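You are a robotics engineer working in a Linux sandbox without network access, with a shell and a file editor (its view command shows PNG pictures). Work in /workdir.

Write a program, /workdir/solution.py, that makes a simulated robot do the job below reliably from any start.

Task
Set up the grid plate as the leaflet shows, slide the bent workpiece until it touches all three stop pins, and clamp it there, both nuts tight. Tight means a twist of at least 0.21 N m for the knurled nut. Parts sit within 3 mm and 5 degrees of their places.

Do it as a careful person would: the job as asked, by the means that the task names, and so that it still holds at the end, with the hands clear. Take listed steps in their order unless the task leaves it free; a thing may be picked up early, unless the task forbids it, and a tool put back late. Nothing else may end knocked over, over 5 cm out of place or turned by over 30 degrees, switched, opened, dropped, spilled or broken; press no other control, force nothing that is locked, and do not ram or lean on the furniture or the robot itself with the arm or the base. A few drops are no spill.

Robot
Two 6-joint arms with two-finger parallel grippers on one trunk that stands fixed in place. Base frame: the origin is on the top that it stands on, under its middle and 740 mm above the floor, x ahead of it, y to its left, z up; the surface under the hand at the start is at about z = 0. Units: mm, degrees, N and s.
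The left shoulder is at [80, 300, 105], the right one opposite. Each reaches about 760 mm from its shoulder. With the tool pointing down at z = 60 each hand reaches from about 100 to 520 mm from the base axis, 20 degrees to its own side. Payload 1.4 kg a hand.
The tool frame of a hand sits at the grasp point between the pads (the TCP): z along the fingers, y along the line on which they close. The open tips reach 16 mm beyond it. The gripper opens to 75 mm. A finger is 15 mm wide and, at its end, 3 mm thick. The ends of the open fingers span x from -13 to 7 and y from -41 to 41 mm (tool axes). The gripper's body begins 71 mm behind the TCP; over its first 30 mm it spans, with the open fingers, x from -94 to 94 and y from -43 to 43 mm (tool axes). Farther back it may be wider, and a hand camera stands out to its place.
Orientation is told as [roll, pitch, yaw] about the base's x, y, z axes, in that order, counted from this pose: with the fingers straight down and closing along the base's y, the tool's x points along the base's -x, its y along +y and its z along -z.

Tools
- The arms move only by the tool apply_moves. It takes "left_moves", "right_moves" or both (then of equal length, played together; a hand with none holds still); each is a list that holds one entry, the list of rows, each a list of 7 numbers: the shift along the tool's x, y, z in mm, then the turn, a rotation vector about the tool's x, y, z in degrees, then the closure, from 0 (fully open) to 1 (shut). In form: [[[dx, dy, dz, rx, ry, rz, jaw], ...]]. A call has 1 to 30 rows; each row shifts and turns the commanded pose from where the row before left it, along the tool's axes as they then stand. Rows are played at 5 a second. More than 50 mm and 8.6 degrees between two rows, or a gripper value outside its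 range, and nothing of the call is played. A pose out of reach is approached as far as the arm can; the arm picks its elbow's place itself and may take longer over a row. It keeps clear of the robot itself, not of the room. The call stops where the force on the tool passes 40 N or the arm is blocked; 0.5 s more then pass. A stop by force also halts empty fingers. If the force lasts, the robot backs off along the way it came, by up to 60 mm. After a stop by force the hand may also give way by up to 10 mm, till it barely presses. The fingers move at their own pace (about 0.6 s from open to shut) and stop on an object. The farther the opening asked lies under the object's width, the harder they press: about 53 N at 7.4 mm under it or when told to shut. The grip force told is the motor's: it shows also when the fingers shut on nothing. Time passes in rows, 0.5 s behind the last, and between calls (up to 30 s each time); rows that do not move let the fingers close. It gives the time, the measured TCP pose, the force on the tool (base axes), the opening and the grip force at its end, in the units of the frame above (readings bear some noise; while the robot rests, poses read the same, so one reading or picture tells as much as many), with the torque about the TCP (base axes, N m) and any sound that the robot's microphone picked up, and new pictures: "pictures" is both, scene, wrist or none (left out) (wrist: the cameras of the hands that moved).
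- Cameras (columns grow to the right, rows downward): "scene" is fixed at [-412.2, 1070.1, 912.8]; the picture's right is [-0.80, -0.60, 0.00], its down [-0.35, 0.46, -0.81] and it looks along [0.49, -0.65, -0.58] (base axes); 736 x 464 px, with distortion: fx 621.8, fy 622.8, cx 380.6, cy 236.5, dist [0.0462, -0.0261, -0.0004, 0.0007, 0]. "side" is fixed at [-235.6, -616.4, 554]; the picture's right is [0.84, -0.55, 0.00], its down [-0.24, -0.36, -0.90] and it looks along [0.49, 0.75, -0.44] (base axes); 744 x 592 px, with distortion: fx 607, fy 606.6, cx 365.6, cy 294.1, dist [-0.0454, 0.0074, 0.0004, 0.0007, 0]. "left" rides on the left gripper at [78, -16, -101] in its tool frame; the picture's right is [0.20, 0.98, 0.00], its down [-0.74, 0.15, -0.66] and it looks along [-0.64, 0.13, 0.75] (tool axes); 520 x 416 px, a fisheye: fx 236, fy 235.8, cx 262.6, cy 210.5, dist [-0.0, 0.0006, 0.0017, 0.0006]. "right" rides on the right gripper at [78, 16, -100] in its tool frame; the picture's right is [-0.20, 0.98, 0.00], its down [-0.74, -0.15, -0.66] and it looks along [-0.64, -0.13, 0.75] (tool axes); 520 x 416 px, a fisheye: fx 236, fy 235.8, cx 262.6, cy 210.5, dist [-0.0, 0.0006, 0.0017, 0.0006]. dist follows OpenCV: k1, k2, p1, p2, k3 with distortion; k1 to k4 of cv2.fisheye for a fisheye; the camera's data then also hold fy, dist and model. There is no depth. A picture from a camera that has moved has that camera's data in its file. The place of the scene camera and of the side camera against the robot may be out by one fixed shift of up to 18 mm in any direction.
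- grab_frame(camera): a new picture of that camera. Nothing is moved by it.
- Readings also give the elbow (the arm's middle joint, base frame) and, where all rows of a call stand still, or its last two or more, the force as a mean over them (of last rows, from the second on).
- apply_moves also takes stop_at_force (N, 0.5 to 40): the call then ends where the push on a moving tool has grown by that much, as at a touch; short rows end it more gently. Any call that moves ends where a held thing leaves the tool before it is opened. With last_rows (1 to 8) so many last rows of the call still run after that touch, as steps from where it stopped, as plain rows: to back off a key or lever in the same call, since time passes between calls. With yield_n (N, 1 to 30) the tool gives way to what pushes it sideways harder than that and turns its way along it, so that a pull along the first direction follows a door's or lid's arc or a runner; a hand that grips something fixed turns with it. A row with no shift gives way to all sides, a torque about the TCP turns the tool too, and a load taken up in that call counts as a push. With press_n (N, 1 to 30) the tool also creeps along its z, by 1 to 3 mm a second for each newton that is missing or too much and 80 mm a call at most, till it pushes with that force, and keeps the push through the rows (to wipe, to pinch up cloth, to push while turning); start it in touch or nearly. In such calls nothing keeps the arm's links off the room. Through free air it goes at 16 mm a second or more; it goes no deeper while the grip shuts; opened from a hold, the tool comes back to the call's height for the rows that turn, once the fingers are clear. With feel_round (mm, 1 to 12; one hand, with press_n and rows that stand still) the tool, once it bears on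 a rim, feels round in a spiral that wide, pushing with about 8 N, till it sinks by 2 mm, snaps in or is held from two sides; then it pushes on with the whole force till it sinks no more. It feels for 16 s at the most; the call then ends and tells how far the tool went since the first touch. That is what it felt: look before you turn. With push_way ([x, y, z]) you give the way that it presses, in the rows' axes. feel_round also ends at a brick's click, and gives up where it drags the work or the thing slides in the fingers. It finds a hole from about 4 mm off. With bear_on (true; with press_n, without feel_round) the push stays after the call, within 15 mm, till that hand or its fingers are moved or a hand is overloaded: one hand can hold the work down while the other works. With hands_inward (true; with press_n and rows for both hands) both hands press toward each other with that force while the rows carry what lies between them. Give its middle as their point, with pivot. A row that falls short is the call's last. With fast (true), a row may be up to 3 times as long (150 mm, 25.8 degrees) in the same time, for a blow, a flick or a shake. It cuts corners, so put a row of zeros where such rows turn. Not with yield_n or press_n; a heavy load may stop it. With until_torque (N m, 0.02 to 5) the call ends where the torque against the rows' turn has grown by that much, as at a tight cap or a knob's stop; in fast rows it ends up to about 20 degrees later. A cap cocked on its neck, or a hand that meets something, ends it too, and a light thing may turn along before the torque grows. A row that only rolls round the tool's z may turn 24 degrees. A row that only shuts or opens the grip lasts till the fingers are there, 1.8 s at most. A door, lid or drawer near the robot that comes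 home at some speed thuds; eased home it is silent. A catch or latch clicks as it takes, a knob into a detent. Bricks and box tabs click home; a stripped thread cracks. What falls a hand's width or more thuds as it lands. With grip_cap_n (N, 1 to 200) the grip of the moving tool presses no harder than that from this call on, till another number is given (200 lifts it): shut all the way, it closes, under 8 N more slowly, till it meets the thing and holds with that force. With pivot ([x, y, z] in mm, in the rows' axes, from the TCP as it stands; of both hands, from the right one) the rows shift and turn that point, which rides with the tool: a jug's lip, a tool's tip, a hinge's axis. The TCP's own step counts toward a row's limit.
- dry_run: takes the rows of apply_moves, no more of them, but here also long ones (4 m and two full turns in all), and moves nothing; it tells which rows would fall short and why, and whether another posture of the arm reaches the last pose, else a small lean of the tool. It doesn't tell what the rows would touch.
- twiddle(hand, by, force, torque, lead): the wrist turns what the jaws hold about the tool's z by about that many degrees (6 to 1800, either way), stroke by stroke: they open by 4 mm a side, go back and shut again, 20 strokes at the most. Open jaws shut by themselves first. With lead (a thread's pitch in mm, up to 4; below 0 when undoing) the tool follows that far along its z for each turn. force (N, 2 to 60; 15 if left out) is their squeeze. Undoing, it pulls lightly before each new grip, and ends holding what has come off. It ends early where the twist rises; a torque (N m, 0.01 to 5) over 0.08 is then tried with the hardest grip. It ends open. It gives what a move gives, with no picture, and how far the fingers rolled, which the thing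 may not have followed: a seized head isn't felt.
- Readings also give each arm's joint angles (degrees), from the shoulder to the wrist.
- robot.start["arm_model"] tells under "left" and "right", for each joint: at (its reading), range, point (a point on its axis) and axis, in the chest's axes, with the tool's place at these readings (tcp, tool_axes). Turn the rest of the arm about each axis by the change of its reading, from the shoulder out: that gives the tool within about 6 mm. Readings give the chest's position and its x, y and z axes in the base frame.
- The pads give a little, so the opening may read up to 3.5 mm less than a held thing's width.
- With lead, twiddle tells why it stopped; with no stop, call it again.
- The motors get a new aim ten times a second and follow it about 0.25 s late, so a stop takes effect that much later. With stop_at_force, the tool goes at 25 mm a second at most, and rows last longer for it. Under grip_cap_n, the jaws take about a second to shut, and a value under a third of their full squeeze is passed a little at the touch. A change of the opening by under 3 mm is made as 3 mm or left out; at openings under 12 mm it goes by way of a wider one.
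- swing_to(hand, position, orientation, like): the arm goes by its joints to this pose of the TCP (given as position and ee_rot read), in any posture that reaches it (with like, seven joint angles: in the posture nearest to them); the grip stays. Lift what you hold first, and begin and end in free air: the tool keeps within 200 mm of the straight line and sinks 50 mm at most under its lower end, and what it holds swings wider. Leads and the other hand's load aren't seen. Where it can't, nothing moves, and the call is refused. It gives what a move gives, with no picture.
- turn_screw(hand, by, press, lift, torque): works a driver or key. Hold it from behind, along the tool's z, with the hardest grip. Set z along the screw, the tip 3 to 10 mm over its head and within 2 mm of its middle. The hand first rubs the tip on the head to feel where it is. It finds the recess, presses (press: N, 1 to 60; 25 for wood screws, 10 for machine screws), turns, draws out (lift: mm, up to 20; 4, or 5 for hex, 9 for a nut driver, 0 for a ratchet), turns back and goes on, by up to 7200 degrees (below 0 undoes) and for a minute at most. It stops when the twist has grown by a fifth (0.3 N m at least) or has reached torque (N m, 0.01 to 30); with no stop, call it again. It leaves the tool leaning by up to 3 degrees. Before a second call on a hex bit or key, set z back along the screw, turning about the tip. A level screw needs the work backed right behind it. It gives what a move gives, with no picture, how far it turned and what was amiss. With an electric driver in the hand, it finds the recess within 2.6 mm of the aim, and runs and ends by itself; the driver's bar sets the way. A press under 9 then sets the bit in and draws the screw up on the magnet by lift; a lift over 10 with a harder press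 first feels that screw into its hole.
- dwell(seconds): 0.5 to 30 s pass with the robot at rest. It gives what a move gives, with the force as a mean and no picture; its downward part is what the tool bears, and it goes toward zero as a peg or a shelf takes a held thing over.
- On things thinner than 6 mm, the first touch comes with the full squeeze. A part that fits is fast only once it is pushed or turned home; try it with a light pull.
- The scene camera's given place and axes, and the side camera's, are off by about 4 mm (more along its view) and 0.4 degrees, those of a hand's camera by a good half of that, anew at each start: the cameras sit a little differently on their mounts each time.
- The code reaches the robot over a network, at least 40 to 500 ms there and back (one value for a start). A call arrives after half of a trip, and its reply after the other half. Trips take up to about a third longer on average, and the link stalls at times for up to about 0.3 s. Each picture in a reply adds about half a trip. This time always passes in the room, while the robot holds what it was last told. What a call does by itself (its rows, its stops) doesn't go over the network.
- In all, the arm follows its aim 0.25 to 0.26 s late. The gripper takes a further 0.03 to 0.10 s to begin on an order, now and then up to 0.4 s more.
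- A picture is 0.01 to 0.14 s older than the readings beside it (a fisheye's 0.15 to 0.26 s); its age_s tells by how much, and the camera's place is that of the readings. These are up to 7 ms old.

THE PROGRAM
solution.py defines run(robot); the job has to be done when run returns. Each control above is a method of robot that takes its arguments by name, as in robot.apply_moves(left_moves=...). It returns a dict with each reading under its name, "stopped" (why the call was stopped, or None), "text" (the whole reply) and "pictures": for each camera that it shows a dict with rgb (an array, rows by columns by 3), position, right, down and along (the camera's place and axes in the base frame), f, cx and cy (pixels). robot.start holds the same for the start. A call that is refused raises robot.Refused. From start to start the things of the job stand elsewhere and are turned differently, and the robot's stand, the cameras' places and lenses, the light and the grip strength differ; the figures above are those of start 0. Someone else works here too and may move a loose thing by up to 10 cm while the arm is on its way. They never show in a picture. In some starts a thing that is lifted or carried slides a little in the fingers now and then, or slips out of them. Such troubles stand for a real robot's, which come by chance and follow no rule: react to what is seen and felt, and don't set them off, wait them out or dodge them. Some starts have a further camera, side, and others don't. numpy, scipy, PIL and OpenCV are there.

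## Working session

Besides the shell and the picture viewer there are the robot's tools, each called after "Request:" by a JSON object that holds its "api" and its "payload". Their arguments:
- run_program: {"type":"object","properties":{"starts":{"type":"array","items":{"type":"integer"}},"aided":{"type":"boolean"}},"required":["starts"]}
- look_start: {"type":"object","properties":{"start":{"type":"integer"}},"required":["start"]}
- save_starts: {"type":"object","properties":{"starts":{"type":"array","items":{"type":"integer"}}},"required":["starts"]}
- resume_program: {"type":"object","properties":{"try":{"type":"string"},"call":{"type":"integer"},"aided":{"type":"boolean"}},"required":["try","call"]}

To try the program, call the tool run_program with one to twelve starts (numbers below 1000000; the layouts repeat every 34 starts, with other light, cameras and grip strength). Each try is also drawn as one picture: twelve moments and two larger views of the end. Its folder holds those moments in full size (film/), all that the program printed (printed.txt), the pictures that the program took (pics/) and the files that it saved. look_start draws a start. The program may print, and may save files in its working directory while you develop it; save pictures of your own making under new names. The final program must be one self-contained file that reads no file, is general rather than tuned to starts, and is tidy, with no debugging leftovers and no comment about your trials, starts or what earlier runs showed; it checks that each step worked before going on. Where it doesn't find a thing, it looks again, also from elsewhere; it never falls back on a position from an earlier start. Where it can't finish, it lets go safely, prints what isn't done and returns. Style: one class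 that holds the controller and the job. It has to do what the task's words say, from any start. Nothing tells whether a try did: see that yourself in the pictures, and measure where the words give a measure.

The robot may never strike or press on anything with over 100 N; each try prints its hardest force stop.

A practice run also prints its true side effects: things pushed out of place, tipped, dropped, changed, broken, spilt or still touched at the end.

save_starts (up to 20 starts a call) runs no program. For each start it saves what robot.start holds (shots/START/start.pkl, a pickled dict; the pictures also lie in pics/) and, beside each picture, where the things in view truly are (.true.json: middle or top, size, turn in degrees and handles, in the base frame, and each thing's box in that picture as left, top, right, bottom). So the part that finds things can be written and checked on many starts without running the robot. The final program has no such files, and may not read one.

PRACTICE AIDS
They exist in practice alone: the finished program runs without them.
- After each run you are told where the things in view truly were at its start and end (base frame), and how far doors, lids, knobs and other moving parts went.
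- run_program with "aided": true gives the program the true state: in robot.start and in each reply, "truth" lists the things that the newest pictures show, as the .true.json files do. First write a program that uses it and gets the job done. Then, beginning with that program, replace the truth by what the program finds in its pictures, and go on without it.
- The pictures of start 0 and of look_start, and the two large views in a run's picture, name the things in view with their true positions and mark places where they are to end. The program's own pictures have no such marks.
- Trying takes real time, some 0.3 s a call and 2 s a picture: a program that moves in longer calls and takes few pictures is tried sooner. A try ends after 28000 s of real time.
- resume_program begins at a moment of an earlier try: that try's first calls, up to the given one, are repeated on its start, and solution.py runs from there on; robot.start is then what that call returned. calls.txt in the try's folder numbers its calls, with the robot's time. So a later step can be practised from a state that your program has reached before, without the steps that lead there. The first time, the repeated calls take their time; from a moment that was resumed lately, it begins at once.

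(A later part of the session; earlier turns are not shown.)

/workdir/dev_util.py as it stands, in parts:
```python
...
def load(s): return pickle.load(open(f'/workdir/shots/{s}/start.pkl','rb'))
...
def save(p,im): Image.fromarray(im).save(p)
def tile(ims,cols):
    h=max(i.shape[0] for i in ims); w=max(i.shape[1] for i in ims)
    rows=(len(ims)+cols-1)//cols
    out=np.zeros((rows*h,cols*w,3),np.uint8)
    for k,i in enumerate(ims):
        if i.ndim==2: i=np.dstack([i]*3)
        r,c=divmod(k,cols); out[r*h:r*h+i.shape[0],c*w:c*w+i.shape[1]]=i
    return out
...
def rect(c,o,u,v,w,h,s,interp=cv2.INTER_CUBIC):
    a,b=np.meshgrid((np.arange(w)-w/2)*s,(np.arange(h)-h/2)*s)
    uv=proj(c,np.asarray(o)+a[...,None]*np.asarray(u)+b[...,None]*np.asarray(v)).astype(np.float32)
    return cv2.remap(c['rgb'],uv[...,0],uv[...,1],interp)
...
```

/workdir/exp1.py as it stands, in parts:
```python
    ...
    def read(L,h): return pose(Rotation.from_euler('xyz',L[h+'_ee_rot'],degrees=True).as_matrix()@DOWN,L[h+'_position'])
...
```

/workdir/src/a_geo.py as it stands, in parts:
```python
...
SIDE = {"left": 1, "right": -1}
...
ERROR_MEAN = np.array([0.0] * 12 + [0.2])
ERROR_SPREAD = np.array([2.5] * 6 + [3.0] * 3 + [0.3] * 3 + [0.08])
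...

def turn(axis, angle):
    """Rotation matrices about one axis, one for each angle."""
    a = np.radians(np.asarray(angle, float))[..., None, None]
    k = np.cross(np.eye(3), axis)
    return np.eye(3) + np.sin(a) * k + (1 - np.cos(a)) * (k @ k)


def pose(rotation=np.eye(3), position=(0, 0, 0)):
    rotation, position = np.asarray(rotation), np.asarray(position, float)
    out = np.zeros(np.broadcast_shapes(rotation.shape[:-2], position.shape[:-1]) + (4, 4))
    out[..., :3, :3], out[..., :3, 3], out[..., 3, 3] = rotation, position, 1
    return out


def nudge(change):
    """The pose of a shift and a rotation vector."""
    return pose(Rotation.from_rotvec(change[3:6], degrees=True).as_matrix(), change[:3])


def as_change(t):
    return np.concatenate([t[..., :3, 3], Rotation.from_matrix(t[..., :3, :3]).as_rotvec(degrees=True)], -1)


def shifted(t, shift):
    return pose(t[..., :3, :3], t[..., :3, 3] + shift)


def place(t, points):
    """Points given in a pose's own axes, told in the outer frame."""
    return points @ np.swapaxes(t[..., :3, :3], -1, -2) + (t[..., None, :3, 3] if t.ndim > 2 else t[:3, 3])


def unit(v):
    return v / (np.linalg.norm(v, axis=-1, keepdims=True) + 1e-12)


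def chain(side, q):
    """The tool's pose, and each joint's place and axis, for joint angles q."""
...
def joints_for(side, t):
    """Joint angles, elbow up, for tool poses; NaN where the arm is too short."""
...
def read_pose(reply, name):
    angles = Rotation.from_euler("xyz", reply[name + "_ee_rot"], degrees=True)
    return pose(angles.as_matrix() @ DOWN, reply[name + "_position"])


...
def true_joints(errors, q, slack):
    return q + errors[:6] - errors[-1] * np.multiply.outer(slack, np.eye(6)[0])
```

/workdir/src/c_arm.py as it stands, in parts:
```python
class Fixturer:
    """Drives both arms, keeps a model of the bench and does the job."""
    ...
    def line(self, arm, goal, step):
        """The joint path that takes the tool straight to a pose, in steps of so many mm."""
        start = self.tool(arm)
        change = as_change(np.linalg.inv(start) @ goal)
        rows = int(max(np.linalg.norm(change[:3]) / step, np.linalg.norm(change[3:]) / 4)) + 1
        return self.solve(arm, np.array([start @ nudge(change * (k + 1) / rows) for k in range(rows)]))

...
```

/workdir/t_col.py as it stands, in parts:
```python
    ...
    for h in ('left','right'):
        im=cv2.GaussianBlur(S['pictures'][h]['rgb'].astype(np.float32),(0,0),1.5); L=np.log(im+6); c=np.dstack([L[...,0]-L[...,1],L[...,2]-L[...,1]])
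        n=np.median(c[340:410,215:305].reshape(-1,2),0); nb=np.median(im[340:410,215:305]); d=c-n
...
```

```bash
cd /workdir && python3 - <<'EOF'
p='/workdir/src/a_geo.py'; s=open(p).read()
s=s.replace('''

def turn(axis, angle):''','''
# The grid plate. Its frame lies on its top face at hole D3, x from column A to G, y from row 1 to 5.
PITCH, PLATE_HALF, PLATE_TOP = 40.0, np.array([148.0, 108]), 22.0
GRID = {column + str(row): np.array([PITCH * (i - 3), PITCH * (row - 3), 0])
        for i, column in enumerate("ABCDEFG") for row in range(1, 6)}
STUDS = ("C1", "E1")
HOLES = np.array([at for name, at in GRID.items() if name not in STUDS])
HOLE_DEPTH_SEEN = 0.8
CORNER_MARK = np.array([[-133.5, y, 0] for y in (68, 78, 88, 94)] + [[x, 94, 0] for x in (-124, -114, -104)])

# Colours as log(red / green) and log(blue / green), with the gripper's grey at zero.
MAT_HUE = np.array([-0.33, -0.17])


def turn(axis, angle):''')
open(p,'w').write(s)
EOF
cat > src/b_see.py <<'EOF'

def project(view, points, camera=None):
    """Pixels of points in a fisheye picture."""
    fx, fy, cx, cy, *k = view.lens
    camera = view.camera if camera is None else camera
    local = (points - camera[:3, 3]) @ camera[:3, :3]
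    radius = np.hypot(local[..., 0], local[..., 1]) + 1e-9
    angle = np.arctan2(radius, local[..., 2])
    scale = angle * np.polyval([*k[::-1], 1], np.minimum(angle, 1.3) ** 2) / radius
    return local[..., :2] * scale[..., None] * [fx, fy] + [cx, cy]


def cast(view, pixels, height):
    """Where the rays through pixels meet a level plane."""
    fx, fy, cx, cy, *k = view.lens
    flat = (np.asarray(pixels, float) - [cx, cy]) / [fx, fy]
    angle = seen = np.linalg.norm(flat, axis=-1, keepdims=True)
    for _ in range(3):
        angle = seen / np.polyval([*k[::-1], 1], angle ** 2)
    rays = np.concatenate([unit(flat) * np.sin(angle), np.cos(angle)], -1) @ view.camera[:3, :3].T
    return view.camera[:3, 3] + rays * (height - view.camera[2, 3]) / np.minimum(rays[..., 2:], -0.02)


def sample(image, pixels):
    pixels = np.asarray(pixels, np.float32)
    grid = pixels.reshape(-1, pixels.shape[-2], 2)
    values = cv2.remap(image, grid, None, cv2.INTER_LINEAR)
    return values.reshape(pixels.shape[:-1] + image.shape[2:])


def box(low, high):
    return np.array([[x, y, z] for x in (low[0], high[0]) for y in (low[1], high[1]) for z in (low[2], high[2])], float)


def finger_slice(depth):
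    """A finger's front, back and thickness at a distance from its tip."""
    return 6.15, -3.5 - 0.85 * depth + 0.002 * depth ** 2, 3.05 + 0.11 * depth + 0.0035 * depth ** 2


def hand_pieces(width):
    """Convex pieces, by their corners in the tool's frame, that cover what the camera sees of its hand."""
    finger = np.array([[x, width / 2 + y, 16 - depth] for depth in (0, 20, 45, 69)
                       for front, back, thick in [finger_slice(depth)]
                       for x, y in ((front, 0), (front, thick), (back, 0), (back, 3))])
    half = max(50, width / 2 + 38)
    return [finger, finger * [1, -1, 1], box((-94, -half, -95), (7, half, -53)), box((-73, -30, -170), (-15, 30, -90))]


def cover(view, pieces, grow=0):
    """The mask of the pixels that convex pieces cover."""
    mask = np.zeros(view.rgb.shape[:2], np.uint8)
    for corners in pieces:
        ring = corners[cv2.convexHull(project(view, corners).astype(np.float32), returnPoints=False)[:, 0]]
        edge = np.linspace(ring, np.roll(ring, -1, 0), 6, endpoint=False, axis=1).reshape(-1, 3)
        cv2.fillPoly(mask, [np.round(project(view, edge)).astype(np.int32)], 1)
    return cv2.dilate(mask, np.ones((2 * grow + 1,) * 2, np.uint8)) > 0


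def peak_offset(before, peak, after):
    return np.clip(0.5 * (before - after) / np.minimum(before - 2 * peak + after, -1e-9), -1, 1)


def hole_map(view, camera, half, step=1.0):
    """How much each spot of the plane z = 0 looks like a hole, and whether it is in sight."""
    xs, ys = (np.arange(-h, h + step / 2, step) for h in half)
    pixels = project(view, np.stack(np.broadcast_arrays(xs, ys[:, None], 0.0), -1), camera)
    span = np.arange(-int(10 / step), int(10 / step) + 1) * step
    radius = np.hypot(span, span[:, None])
    face, bore = (radius > 6.8) & (radius < 9.5), (radius > 2.5) & (radius < 5.6)
    score = cv2.filter2D(sample(view.light, pixels), -1, (face / face.sum() - bore / bore.sum()).astype(np.float32))
    bare = sample((view.free & view.grey).astype(np.float32), pixels)
    return score * (cv2.filter2D(bare, -1, (face / face.sum()).astype(np.float32)) > 0.9)


def resect(view, camera, points, pixels):
    """The camera pose that puts points on their pixels, and each point's miss."""
    pivot = pose(position=points.mean(0))

    def moved(x):
        return pivot @ nudge(x) @ np.linalg.inv(pivot) @ camera

    def misses(x):
        return np.concatenate([(project(view, points, moved(x)) - pixels).ravel(), x * 0.004])

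    fit = least_squares(misses, np.zeros(6), loss="soft_l1", f_scale=0.4)
    return moved(fit.x), np.linalg.norm(fit.fun[:-6].reshape(-1, 2), axis=1), fit.jac, pivot


def track_holes(view, camera, holes, reaches):
    """Refines a camera pose in the plate's frame on the holes that are found within each reach in turn."""
    half = np.abs(holes[:, :2]).max(0) + 30
    for reach in reaches:
        score, points, found = hole_map(view, camera, half), [], []
        for hole in holes:
            x, y = (hole[:2] + half).astype(int)
            patch = score[y - reach:y + reach + 1, x - reach:x + reach + 1]
            j, i = np.unravel_index(patch.argmax(), patch.shape)
            if patch[j, i] > 0.16 and 0 < min(i, j) and max(i, j) < 2 * reach and patch[j - 1:j + 2, i - 1:i + 2].min() > 0:
                points.append(hole)
                found.append(hole + [i - reach + peak_offset(*patch[j, i - 1:i + 2]),
                                     j - reach + peak_offset(*patch[j - 1:j + 2, i]), 0])
        if len(points) < 5:
            return None
        points, pixels = np.array(points), project(view, np.array(found), camera)
        camera, miss, _, _ = resect(view, camera, points, pixels)
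        good = miss < max(0.8, 2.5 * np.median(miss))
        camera, miss, jacobian, pivot = resect(view, camera, points[good], pixels[good])
    return Record(camera=camera, holes=points[good], pixels=pixels[good], miss=np.sqrt(np.mean(miss ** 2)),
                  jacobian=jacobian, pivot=pivot)


def lock_lattice(view):
    """The camera's pose against some hole of the plate, from a picture and a rough pose alone."""
    middle = cast(view, [view.lens[2:4]], PLATE_TOP)[0]
    half, step = (390, 390), 1.5
    camera = shifted(view.camera, -middle)
    score = hole_map(view, camera, half, step)
    spots = np.argwhere((score > 0.2) & (score == cv2.dilate(score, np.ones((15, 15)))))[:, ::-1] * step - half
    gaps = spots[:, None] - spots
    next_to = np.abs(np.linalg.norm(gaps, axis=-1) - PITCH) < 5.5
    ways = (np.exp(4j * np.arctan2(gaps[..., 1], gaps[..., 0])) * next_to).sum(1)
    merit = np.abs(ways) + 0.2 * next_to @ np.abs(ways)
    lattice = PITCH * np.array([[x, y, 0] for x in range(-6, 7) for y in range(-6, 7)])
    for seed in np.argsort(-merit)[:2]:
        if np.abs(ways[seed]) < 2.5:
            break
        frame = pose(turn(Z, np.degrees(np.angle(ways[seed] + next_to[seed] @ ways)) / 4), [*spots[seed], 0])
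        fix = Record(camera=np.linalg.inv(frame) @ camera)
        for radius, reaches in ((60, (10,)), (100, (8,)), (170, (7,)), (280, (6, 3))):
            fix = fix and track_holes(view, fix.camera, lattice[np.linalg.norm(lattice, axis=1) < radius], reaches)
        if fix and len(fix.holes) >= 9 and fix.miss < 0.6:
            return fix
    return None


def name_holes(view, fix):
    """Scores for each way in which the plate could lie on a lattice, with the camera's pose in its frame."""
    rim = np.array([[x, y, 0] for x in np.linspace(-1, 1, 13) for y in np.linspace(-1, 1, 9) if max(abs(x), abs(y)) == 1])
    green = np.where(view.free, view.mat * 2.0 - 1, 0).astype(np.float32)
    mark = np.where(view.free, (view.hue[..., 0] > 0.3) * 2.0 - 1, 0).astype(np.float32)
    out = []
    for quarter in range(4):
        for at in GRID.values():
            frame = pose(turn(Z, 90 * quarter), at + fix.holes[len(fix.holes) // 2] * 0) @ np.eye(4)
            frame = pose(turn(Z, 90 * quarter), fix.holes[len(fix.holes) // 2]) @ pose(position=-at)
            camera = np.linalg.inv(frame) @ fix.camera
            strays = (np.abs(place(np.linalg.inv(frame), fix.holes)[:, :2]) > PLATE_HALF).any(1).sum()
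            outside = sample(green, project(view, rim * [*PLATE_HALF + 14, 0], camera))
            inside = sample(green, project(view, rim * [*PLATE_HALF - 12, 0], camera))
            marked = sample(mark, project(view, CORNER_MARK, camera)).sum()
            score = np.maximum(outside, 0).sum() - 2 * np.maximum(inside, 0).sum() - 4 * strays + 2 * marked
            out.append((score, camera))
    return sorted(out, key=lambda entry: -entry[0])

EOF
sed -i '/frame = pose(turn(Z, 90 \* quarter), at + fix/d' src/b_see.py
cat > src/d_cal.py <<'EOF'

    # ---- Calibration

    def camera(self, arm, q, slack, errors=None):
        errors = arm.errors if errors is None else errors
        tool = shifted(chain(arm.side, true_joints(errors, q, slack))[0], errors[6:9])
        return tool @ nudge([0, 0, 0, *errors[9:12]]) @ arm.mount

    def develop(self, view):
        """Adds to a picture its colours, the camera's pose and the mask of what the hand leaves in sight."""
        arm = view.arm
        logs = np.log(view.rgb * arm.gains + 4, dtype=np.float32)
        soft = np.log(cv2.GaussianBlur(view.rgb * arm.gains, (0, 0), 1.1) + 4)
        view.light, view.hue = logs.mean(2), soft[..., ::2] - soft[..., 1:2]
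        view.mat = np.linalg.norm(view.hue - MAT_HUE, axis=-1) < 0.17
        view.grey = (np.linalg.norm(view.hue, axis=-1) < 0.22) & ~view.mat
        view.camera = arm.mount
        rows, columns = np.indices(view.mat.shape)
        view.lit = (np.hypot(columns - view.lens[2], rows - view.lens[3]) < 254) & (np.minimum(rows, columns) > 1)
        view.free = view.lit & ~cover(view, hand_pieces(view.width), 3)
        view.camera = self.camera(arm, view.q, view.slack)
        return view

    def learn_camera(self, arm, views):
        """Finds a camera's colour cast from the hand's grey, and its true place from the open fingers."""
        mean = np.mean([view.rgb for view in views], 0).astype(np.float32)
        grey = mean[370:410, 230:290].mean((0, 1))
        arm.gains = grey.mean() / grey
        image = cv2.GaussianBlur(np.sqrt(mean * arm.gains), (0, 0), 0.7)
        image = image.mean(2) + 2 * np.abs(image[..., 1] - image[..., 0])
        half, depth = views[0].width / 2, np.arange(2, 32, 2.0)
        edges = [np.c_[6.15 + 0 * depth, half + 3.05 + 0.143 * depth + 0.0015 * depth ** 2, 16 - depth],
                 np.linspace([4.7, half, 16], [-2, half, 16], 5),
                 np.linspace([6.15, half + 1.1, 16], [6.15, half + 2, 16], 3),
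                 np.c_[-3.5 - 1.4 * depth, half + 0 * depth, 16 - 1.593 * depth - 0.011 * depth ** 2]]
        points, normals = [], []
        for sign in (1, -1):
            inner = project(views[0], np.array([0, sign * (half + 5), -8]), arm.mount)
            for edge in edges:
                pixels = project(views[0], edge * [1, sign, 1], arm.mount)
                normal = unit(np.gradient(pixels, axis=0)[:, ::-1] * [1, -1])
                points.append(edge * [1, sign, 1])
                normals.append(normal * np.sign((pixels.mean(0) - inner) @ normal.mean(0)))
        points, normals, shift = np.vstack(points), np.vstack(normals), np.zeros(3)
        for reach in (14, 8, 5, 3, 2, 2):
            pixels = project(views[0], points - shift, arm.mount)
            along = np.arange(-reach - 1, reach + 1.1, 0.5)
            profile = sample(image, pixels[:, None] + normals[:, None] * along[:, None])
            rise = profile[:, 4:] - profile[:, :-4]
            best = np.clip(rise.argmax(1), 1, rise.shape[1] - 2)
            around = np.take_along_axis(rise, best[:, None] + [-1, 0, 1], 1).T
            seen = pixels + normals * (along[best + 2] + 0.5 * peak_offset(*around))[:, None]
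            weight = np.clip(around[1] / 1.5, 0, 1) * (around[1] > 0.4)
            shift = least_squares(
                lambda x: np.r_[weight * ((project(views[0], points - x, arm.mount) - seen) * normals).sum(1), 0.05 * x],
                shift, loss="cauchy", f_scale=max(0.4, reach / 4)).x
        arm.mount = shifted(arm.mount, shift)

    def add_sighting(self, view, fix):
        spread = 0.3 ** 2 * np.linalg.inv(fix.jacobian.T @ fix.jacobian) + np.diag([0.8] * 3 + [0.22] * 3) ** 2
        view.arm.sightings.append(Record(q=view.q, slack=view.slack, pivot=fix.pivot, camera=fix.camera,
                                         weight=np.linalg.cholesky(np.linalg.inv(spread)).T))

    def calibrate(self):
        """Fits both arms' errors and the plate's place to all sightings of the plate."""
        def plate_at(x):
            return pose(turn(Z, x[2]), [x[0], x[1], PLATE_TOP])

        def misses(x):
            out = []
            for arm, errors in zip(self.arms, x[3:].reshape(2, -1)):
                out.append((errors - ERROR_MEAN) / ERROR_SPREAD)
                if arm.sightings:
                    q, slack, pivot, camera, weight = stacks[arm.name]
                    holes = shifted(plate_at(x), -HOLE_DEPTH_SEEN * Z) @ pivot
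                    seen = self.camera(arm, q, slack, errors) @ np.linalg.inv(camera) @ pivot
                    out.append(np.einsum("nij,nj->ni", weight, as_change(np.linalg.inv(holes) @ seen)).ravel())
            return np.concatenate(out)

        stacks = {arm.name: [np.array([getattr(s, key) for s in arm.sightings])
                             for key in ("q", "slack", "pivot", "camera", "weight")] for arm in self.arms}
        guess = np.concatenate([self.plate[:2, 3], [heading(self.plate[:3, 0])], *[arm.errors for arm in self.arms]])
        fit = least_squares(misses, guess, loss="soft_l1", f_scale=2.5, ftol=1e-4)
        self.plate = plate_at(fit.x)
        for arm, errors in zip(self.arms, fit.x[3:].reshape(2, -1)):
            arm.errors = errors
        return fit

    def sight_plate(self, view):
        """Uses a picture for the calibration if it shows enough of the plate. Gives the holes' fit."""
        arm = view.arm
        view.camera = self.camera(arm, view.q, view.slack)
        expected = None if self.plate is None else np.linalg.inv(self.plate) @ view.camera
        if arm.sightings:
            if sample(view.free.astype(np.float32), project(view, HOLES, expected)).sum() < 7:
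                return None
            fix = track_holes(view, expected, HOLES, (14, 5, 3) if len(arm.sightings) < 5 else (6, 3))
        else:
            fix = lock_lattice(view)
            if fix is None:
                return None
            names = name_holes(view, fix)
            if expected is not None:
                names = [entry for entry in names if np.trace(entry[1][:3, :3].T @ expected[:3, :3]) > 2.7]
            if len(names) < 2 or names[0][0] < max(12, names[1][0] + 6):
                return None
            fix = track_holes(view, names[0][1], HOLES, (4, 3))
        if fix is None or len(fix.holes) < 7 or fix.miss > 0.7:
            return None
        if self.plate is None:
            self.plate = view.camera @ np.linalg.inv(fix.camera)
        self.add_sighting(view, fix)
        self.calibrate()
        view.camera = self.camera(arm, view.q, view.slack)
        return fix
EOF
cat >> src/a_geo.py <<'EOF'

def heading(v):
    return np.degrees(np.arctan2(v[..., 1], v[..., 0]))

EOF
cat > dev_off.py <<'EOF'
import pickle,glob,time,sys
from dev_util import save,tile,truth
def source(): return ''.join(open(f).read() for f in sorted(glob.glob('/workdir/src/[a-y]_*.py')))
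exec(source())
np.set_printoptions(suppress=True,linewidth=180,precision=2)
def offline(run,name='survey.pkl'):
    f=Fixturer(Record(start=pickle.load(open(f'runs/{run}/start.pkl','rb')))); return f,views_of(f,run,name)
def views_of(f,run,name):
    A={a.name:a for a in f.arms}
    return [Record(**{**d,'arm':A[d['hand']],'others':list(zip(f.arms,d['others']))}) for d in pickle.load(open(f'runs/{run}/{name}','rb'))]
def bright(im): 
    im=im.astype(np.float32); return (255*np.clip(im/np.percentile(im,99.5),0,1)**.7).astype(np.uint8)
EOF
cat > t_lock.py <<'EOF'
exec(open('dev_off.py').read())
for s in (0,2,3,12,25,29):
    f,V=offline(f'009_start{s}'); t=time.time()
    for a in f.arms: f.learn_camera(a,[v for v in V if v.arm is a])
    for v in V: f.develop(v)
    out=[]
    for v in V:
        fix=lock_lattice(v)
        if fix is None: out.append('-'); continue
        n=name_holes(v,fix); out.append(f'{len(fix.holes)}:{fix.miss:.2f}:{n[0][0]:.0f}/{n[1][0]:.0f}')
    print(s,out[0::2],out[1::2],time.time()-t); t=time.time()
    left=list(V)
    for _ in range(2): left=[v for v in left if not f.sight_plate(v)]
    fit=f.calibrate()
    print('  ',f.plate[:3,3],heading(f.plate[:3,0]).round(1),[len(a.sightings) for a in f.arms],np.sqrt(np.mean(fit.fun**2)).round(2),time.time()-t)
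    for a in f.arms: print('  ',a.errors,(a.mount-a.given_mount)[:3,3],a.gains)
    if s==25:
        ims=[]
        for v in V[:4]:
            im=bright(v.rgb); im[~v.free,0]=120; ims.append(im)
        for v in V[:4]: ims.append(np.dstack([v.grey,v.mat,v.grey]).astype(np.uint8)*200)
        save('tmp/a.png',tile(ims,4))
EOF
python3 t_lock.py
```

```text
0 ['19:0.18:29/9', '16:0.29:16/2', '29:0.11:41/13', '29:0.16:43/15', '-', '-'] ['31:0.13:28/14', '20:0.17:21/7', '-', '-', '-', '-'] 3.2017786502838135
   [269.11 172.09  22.  ] -91.7 [4, 4] 1.03 3.206879138946533
   [-0.6   0.08 -0.26 -2.62 -1.15  2.65 -0.46  2.37 -0.06 -0.18  0.14 -0.06  0.33] [ 5.98  0.66 -1.53] [1.05 1.01 0.95]
   [-3.07 -0.36  0.56  1.    1.74  0.36  0.46 -2.37  0.61  0.48  0.04 -0.01  0.21] [ 2.19  0.53 -0.93] [1.02 1.01 0.97]
2 ['15:0.19:34/20', '28:0.16:35/21', '-', '-', '-', '-'] ['27:0.16:45/19', '10:0.08:37/23', '32:0.10:53/25', '32:0.13:51/23', '-', '9:0.15:18/8'] 2.8889551162719727
   [ 372.37 -155.16   22.  ] -46.3 [2, 5] 0.82 2.532261848449707
   [-1.42 -0.84  0.75 -1.71  2.26 -2.86 -0.46 -1.63 -0.3  -0.11 -0.21  0.04  0.28] [-1.49  0.76  4.39] [1.03 0.99 0.98]
   [-2.03  0.18 -0.4   1.89  1.09  4.65  0.46  1.63 -0.58  0.08 -0.59 -0.1   0.24] [-3.31 -0.91  1.02] [1.   0.99 1.02]
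3 ['14:0.25:6/-1', '-', '27:0.16:42/14', '31:0.17:50/22', '-', '22:0.20:38/24'] ['-', '-', '-', '-', '-', '-'] 2.6169023513793945
   [319.88 279.14  22.  ] -90.6 [4, 0] 0.73 2.976684331893921
   [-0.    0.13 -0.36 -1.49 -1.36 -3.14  0.    0.    0.86 -0.3   0.05 -0.08  0.16] [-2.68 -1.62  1.57] [0.98 1.02 1.  ]
   [0.  0.  0.  0.  0.  0.  0.  0.  0.  0.  0.  0.  0.2] [-0.99  2.63  2.75] [0.91 1.03 1.08]
12 ['23:0.19:34/7', '11:0.26:18/4', '29:0.12:46/18', '30:0.19:48/20', '-', '10:0.28:31/17'] ['20:0.22:22/8', '18:0.27:15/3', '-', '-', '-', '-'] 3.0450403690338135
   [317.62 169.13  22.  ] -92.0 [5, 4] 1.14 3.051931619644165
   [-1.14 -0.45  0.43 -3.17 -1.44  1.74 -0.52  1.52  0.62 -0.51 -0.51 -0.16  0.27] [ 0.05  1.44 -0.18] [1.03 1.01 0.96]
   [-2.91 -0.07  1.03  1.88 -0.65  0.8   0.52 -1.52  1.3   0.7  -0.15  0.02  0.23] [-0.05 -1.61  3.22] [1.   1.02 0.98]
25 ['12:0.16:30/16', '15:0.16:31/17', '-', '-', '-', '-'] ['21:0.28:27/13', '-', '26:0.19:47/33', '30:0.19:50/34', '-', '17:0.30:20/4'] 2.657644271850586
   [ 310.69 -215.28   22.  ] -89.2 [2, 4] 0.65 2.3977370262145996
   [ 0.86 -0.94  0.97  0.91  2.03 -1.63  0.13 -0.26  0.41 -0.07 -0.23  0.02  0.25] [ 2.35  0.52 -0.15] [0.94 1.   1.07]
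   [ 0.11  0.72 -0.66  0.36  0.89 -0.48 -0.13  0.26  0.44  0.26 -0.22  0.03  0.2 ] [ 2.45 -2.2   1.46] [0.95 0.99 1.07]
29 ['32:0.13:50/22', '32:0.17:43/15', '22:0.09:36/22', '32:0.21:43/15', '-', '-'] ['30:0.11:50/22', '26:0.12:47/19', '23:0.10:24/10', '-', '-', '-'] 2.888138771057129
   [328.92 -12.78  22.  ] -88.2 [5, 5] 1.06 2.800949811935425
   [ 2.06 -0.25 -0.1  -1.97  0.45  1.27  0.4   0.01 -0.98 -0.23 -0.54 -0.11  0.25] [ 5.2  -2.3  -3.62] [0.98 1.   1.02]
   [ 0.94 -0.19 -0.76 -5.7   0.42 -1.39 -0.4  -0.01 -1.15  0.63 -0.58  0.27  0.16] [ 2.2  -0.53 -1.44] [0.97 1.01 1.02]
```

View /workdir/tmp/a.png

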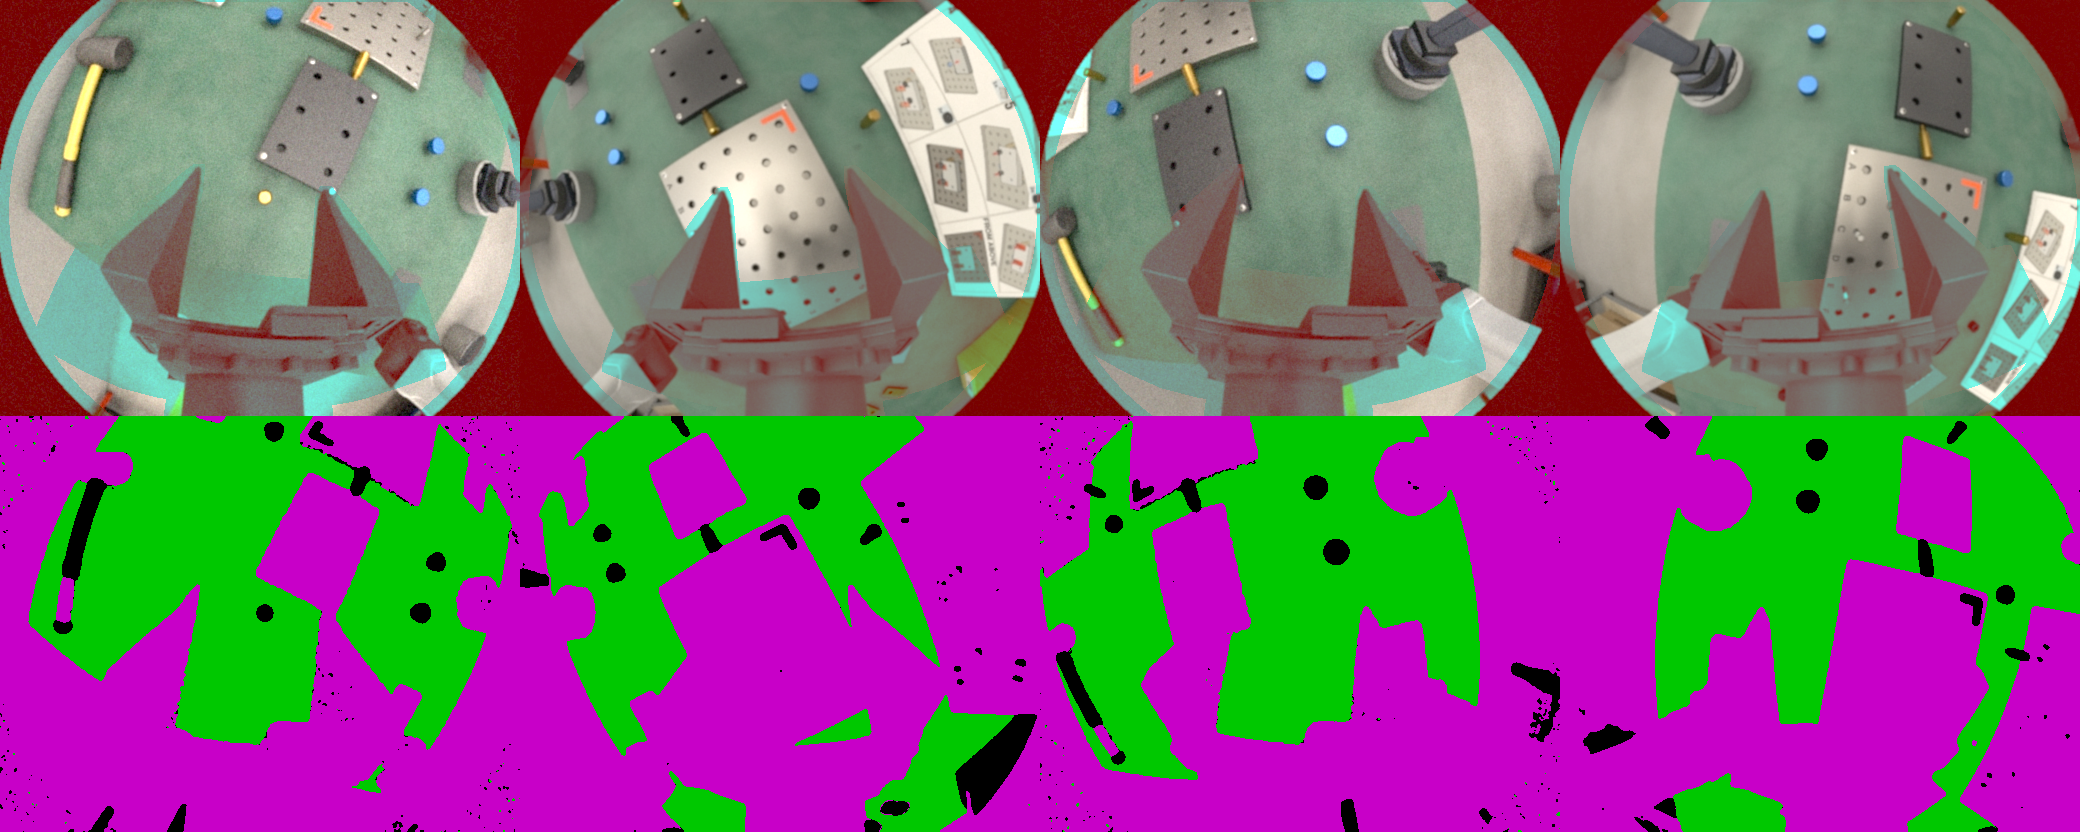

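```bash
cd /workdir && ls src && wc -l src/*
```

```text
a_geo.py
b_see.py
c_arm.py
d_cal.py
  128 src/a_geo.py
  153 src/b_see.py
  115 src/c_arm.py
  115 src/d_cal.py
  511 total
```

```bash
cd /workdir && cat > t_body.py <<'EOF'
exec(open('dev_off.py').read())
from dev_util import load,rect,proj
ims=[]
for s,k in ((0,'side'),(4,'side'),(19,'scene'),(12,'scene')):
    S=load(s); c=S['pictures'][k]; h='right' if c['position'][1]<0 else 'left'; sd=SIDE[h]
    print(s,k,c['position'])
    im=bright(rect(c,[200,300*sd,200],[1,0,0],[0,0,-1],640,520,1.0)).copy()
    T,P,A=chain(sd,joints_for(sd,read_pose(S,h)))
    for p in list(P)+[T[:3,3]]: cv2.circle(im,(int(p[0]-200+320),int(260-(p[2]-200))),3,(255,0,0),-1)
    for x in range(-100,501,50): cv2.line(im,(x+120,0),(x+120,8),(255,255,0)); cv2.putText(im,str(x),(x+110,20),0,.35,(255,255,0))
    for z in range(0,451,50): cv2.line(im,(0,460-z),(8,460-z),(255,255,0)); cv2.putText(im,str(z),(10,464-z),0,.35,(255,255,0))
    ims.append(im)
save('tmp/a.png',tile(ims,2))
EOF
python3 t_body.py
```

```text
0 side [-235.6 -616.4  554. ]
4 side [ -54.3  213.5 1056.5]
19 scene [-36.5 499.7 899.3]
12 scene [-191.9 -428.5  809.7]
```

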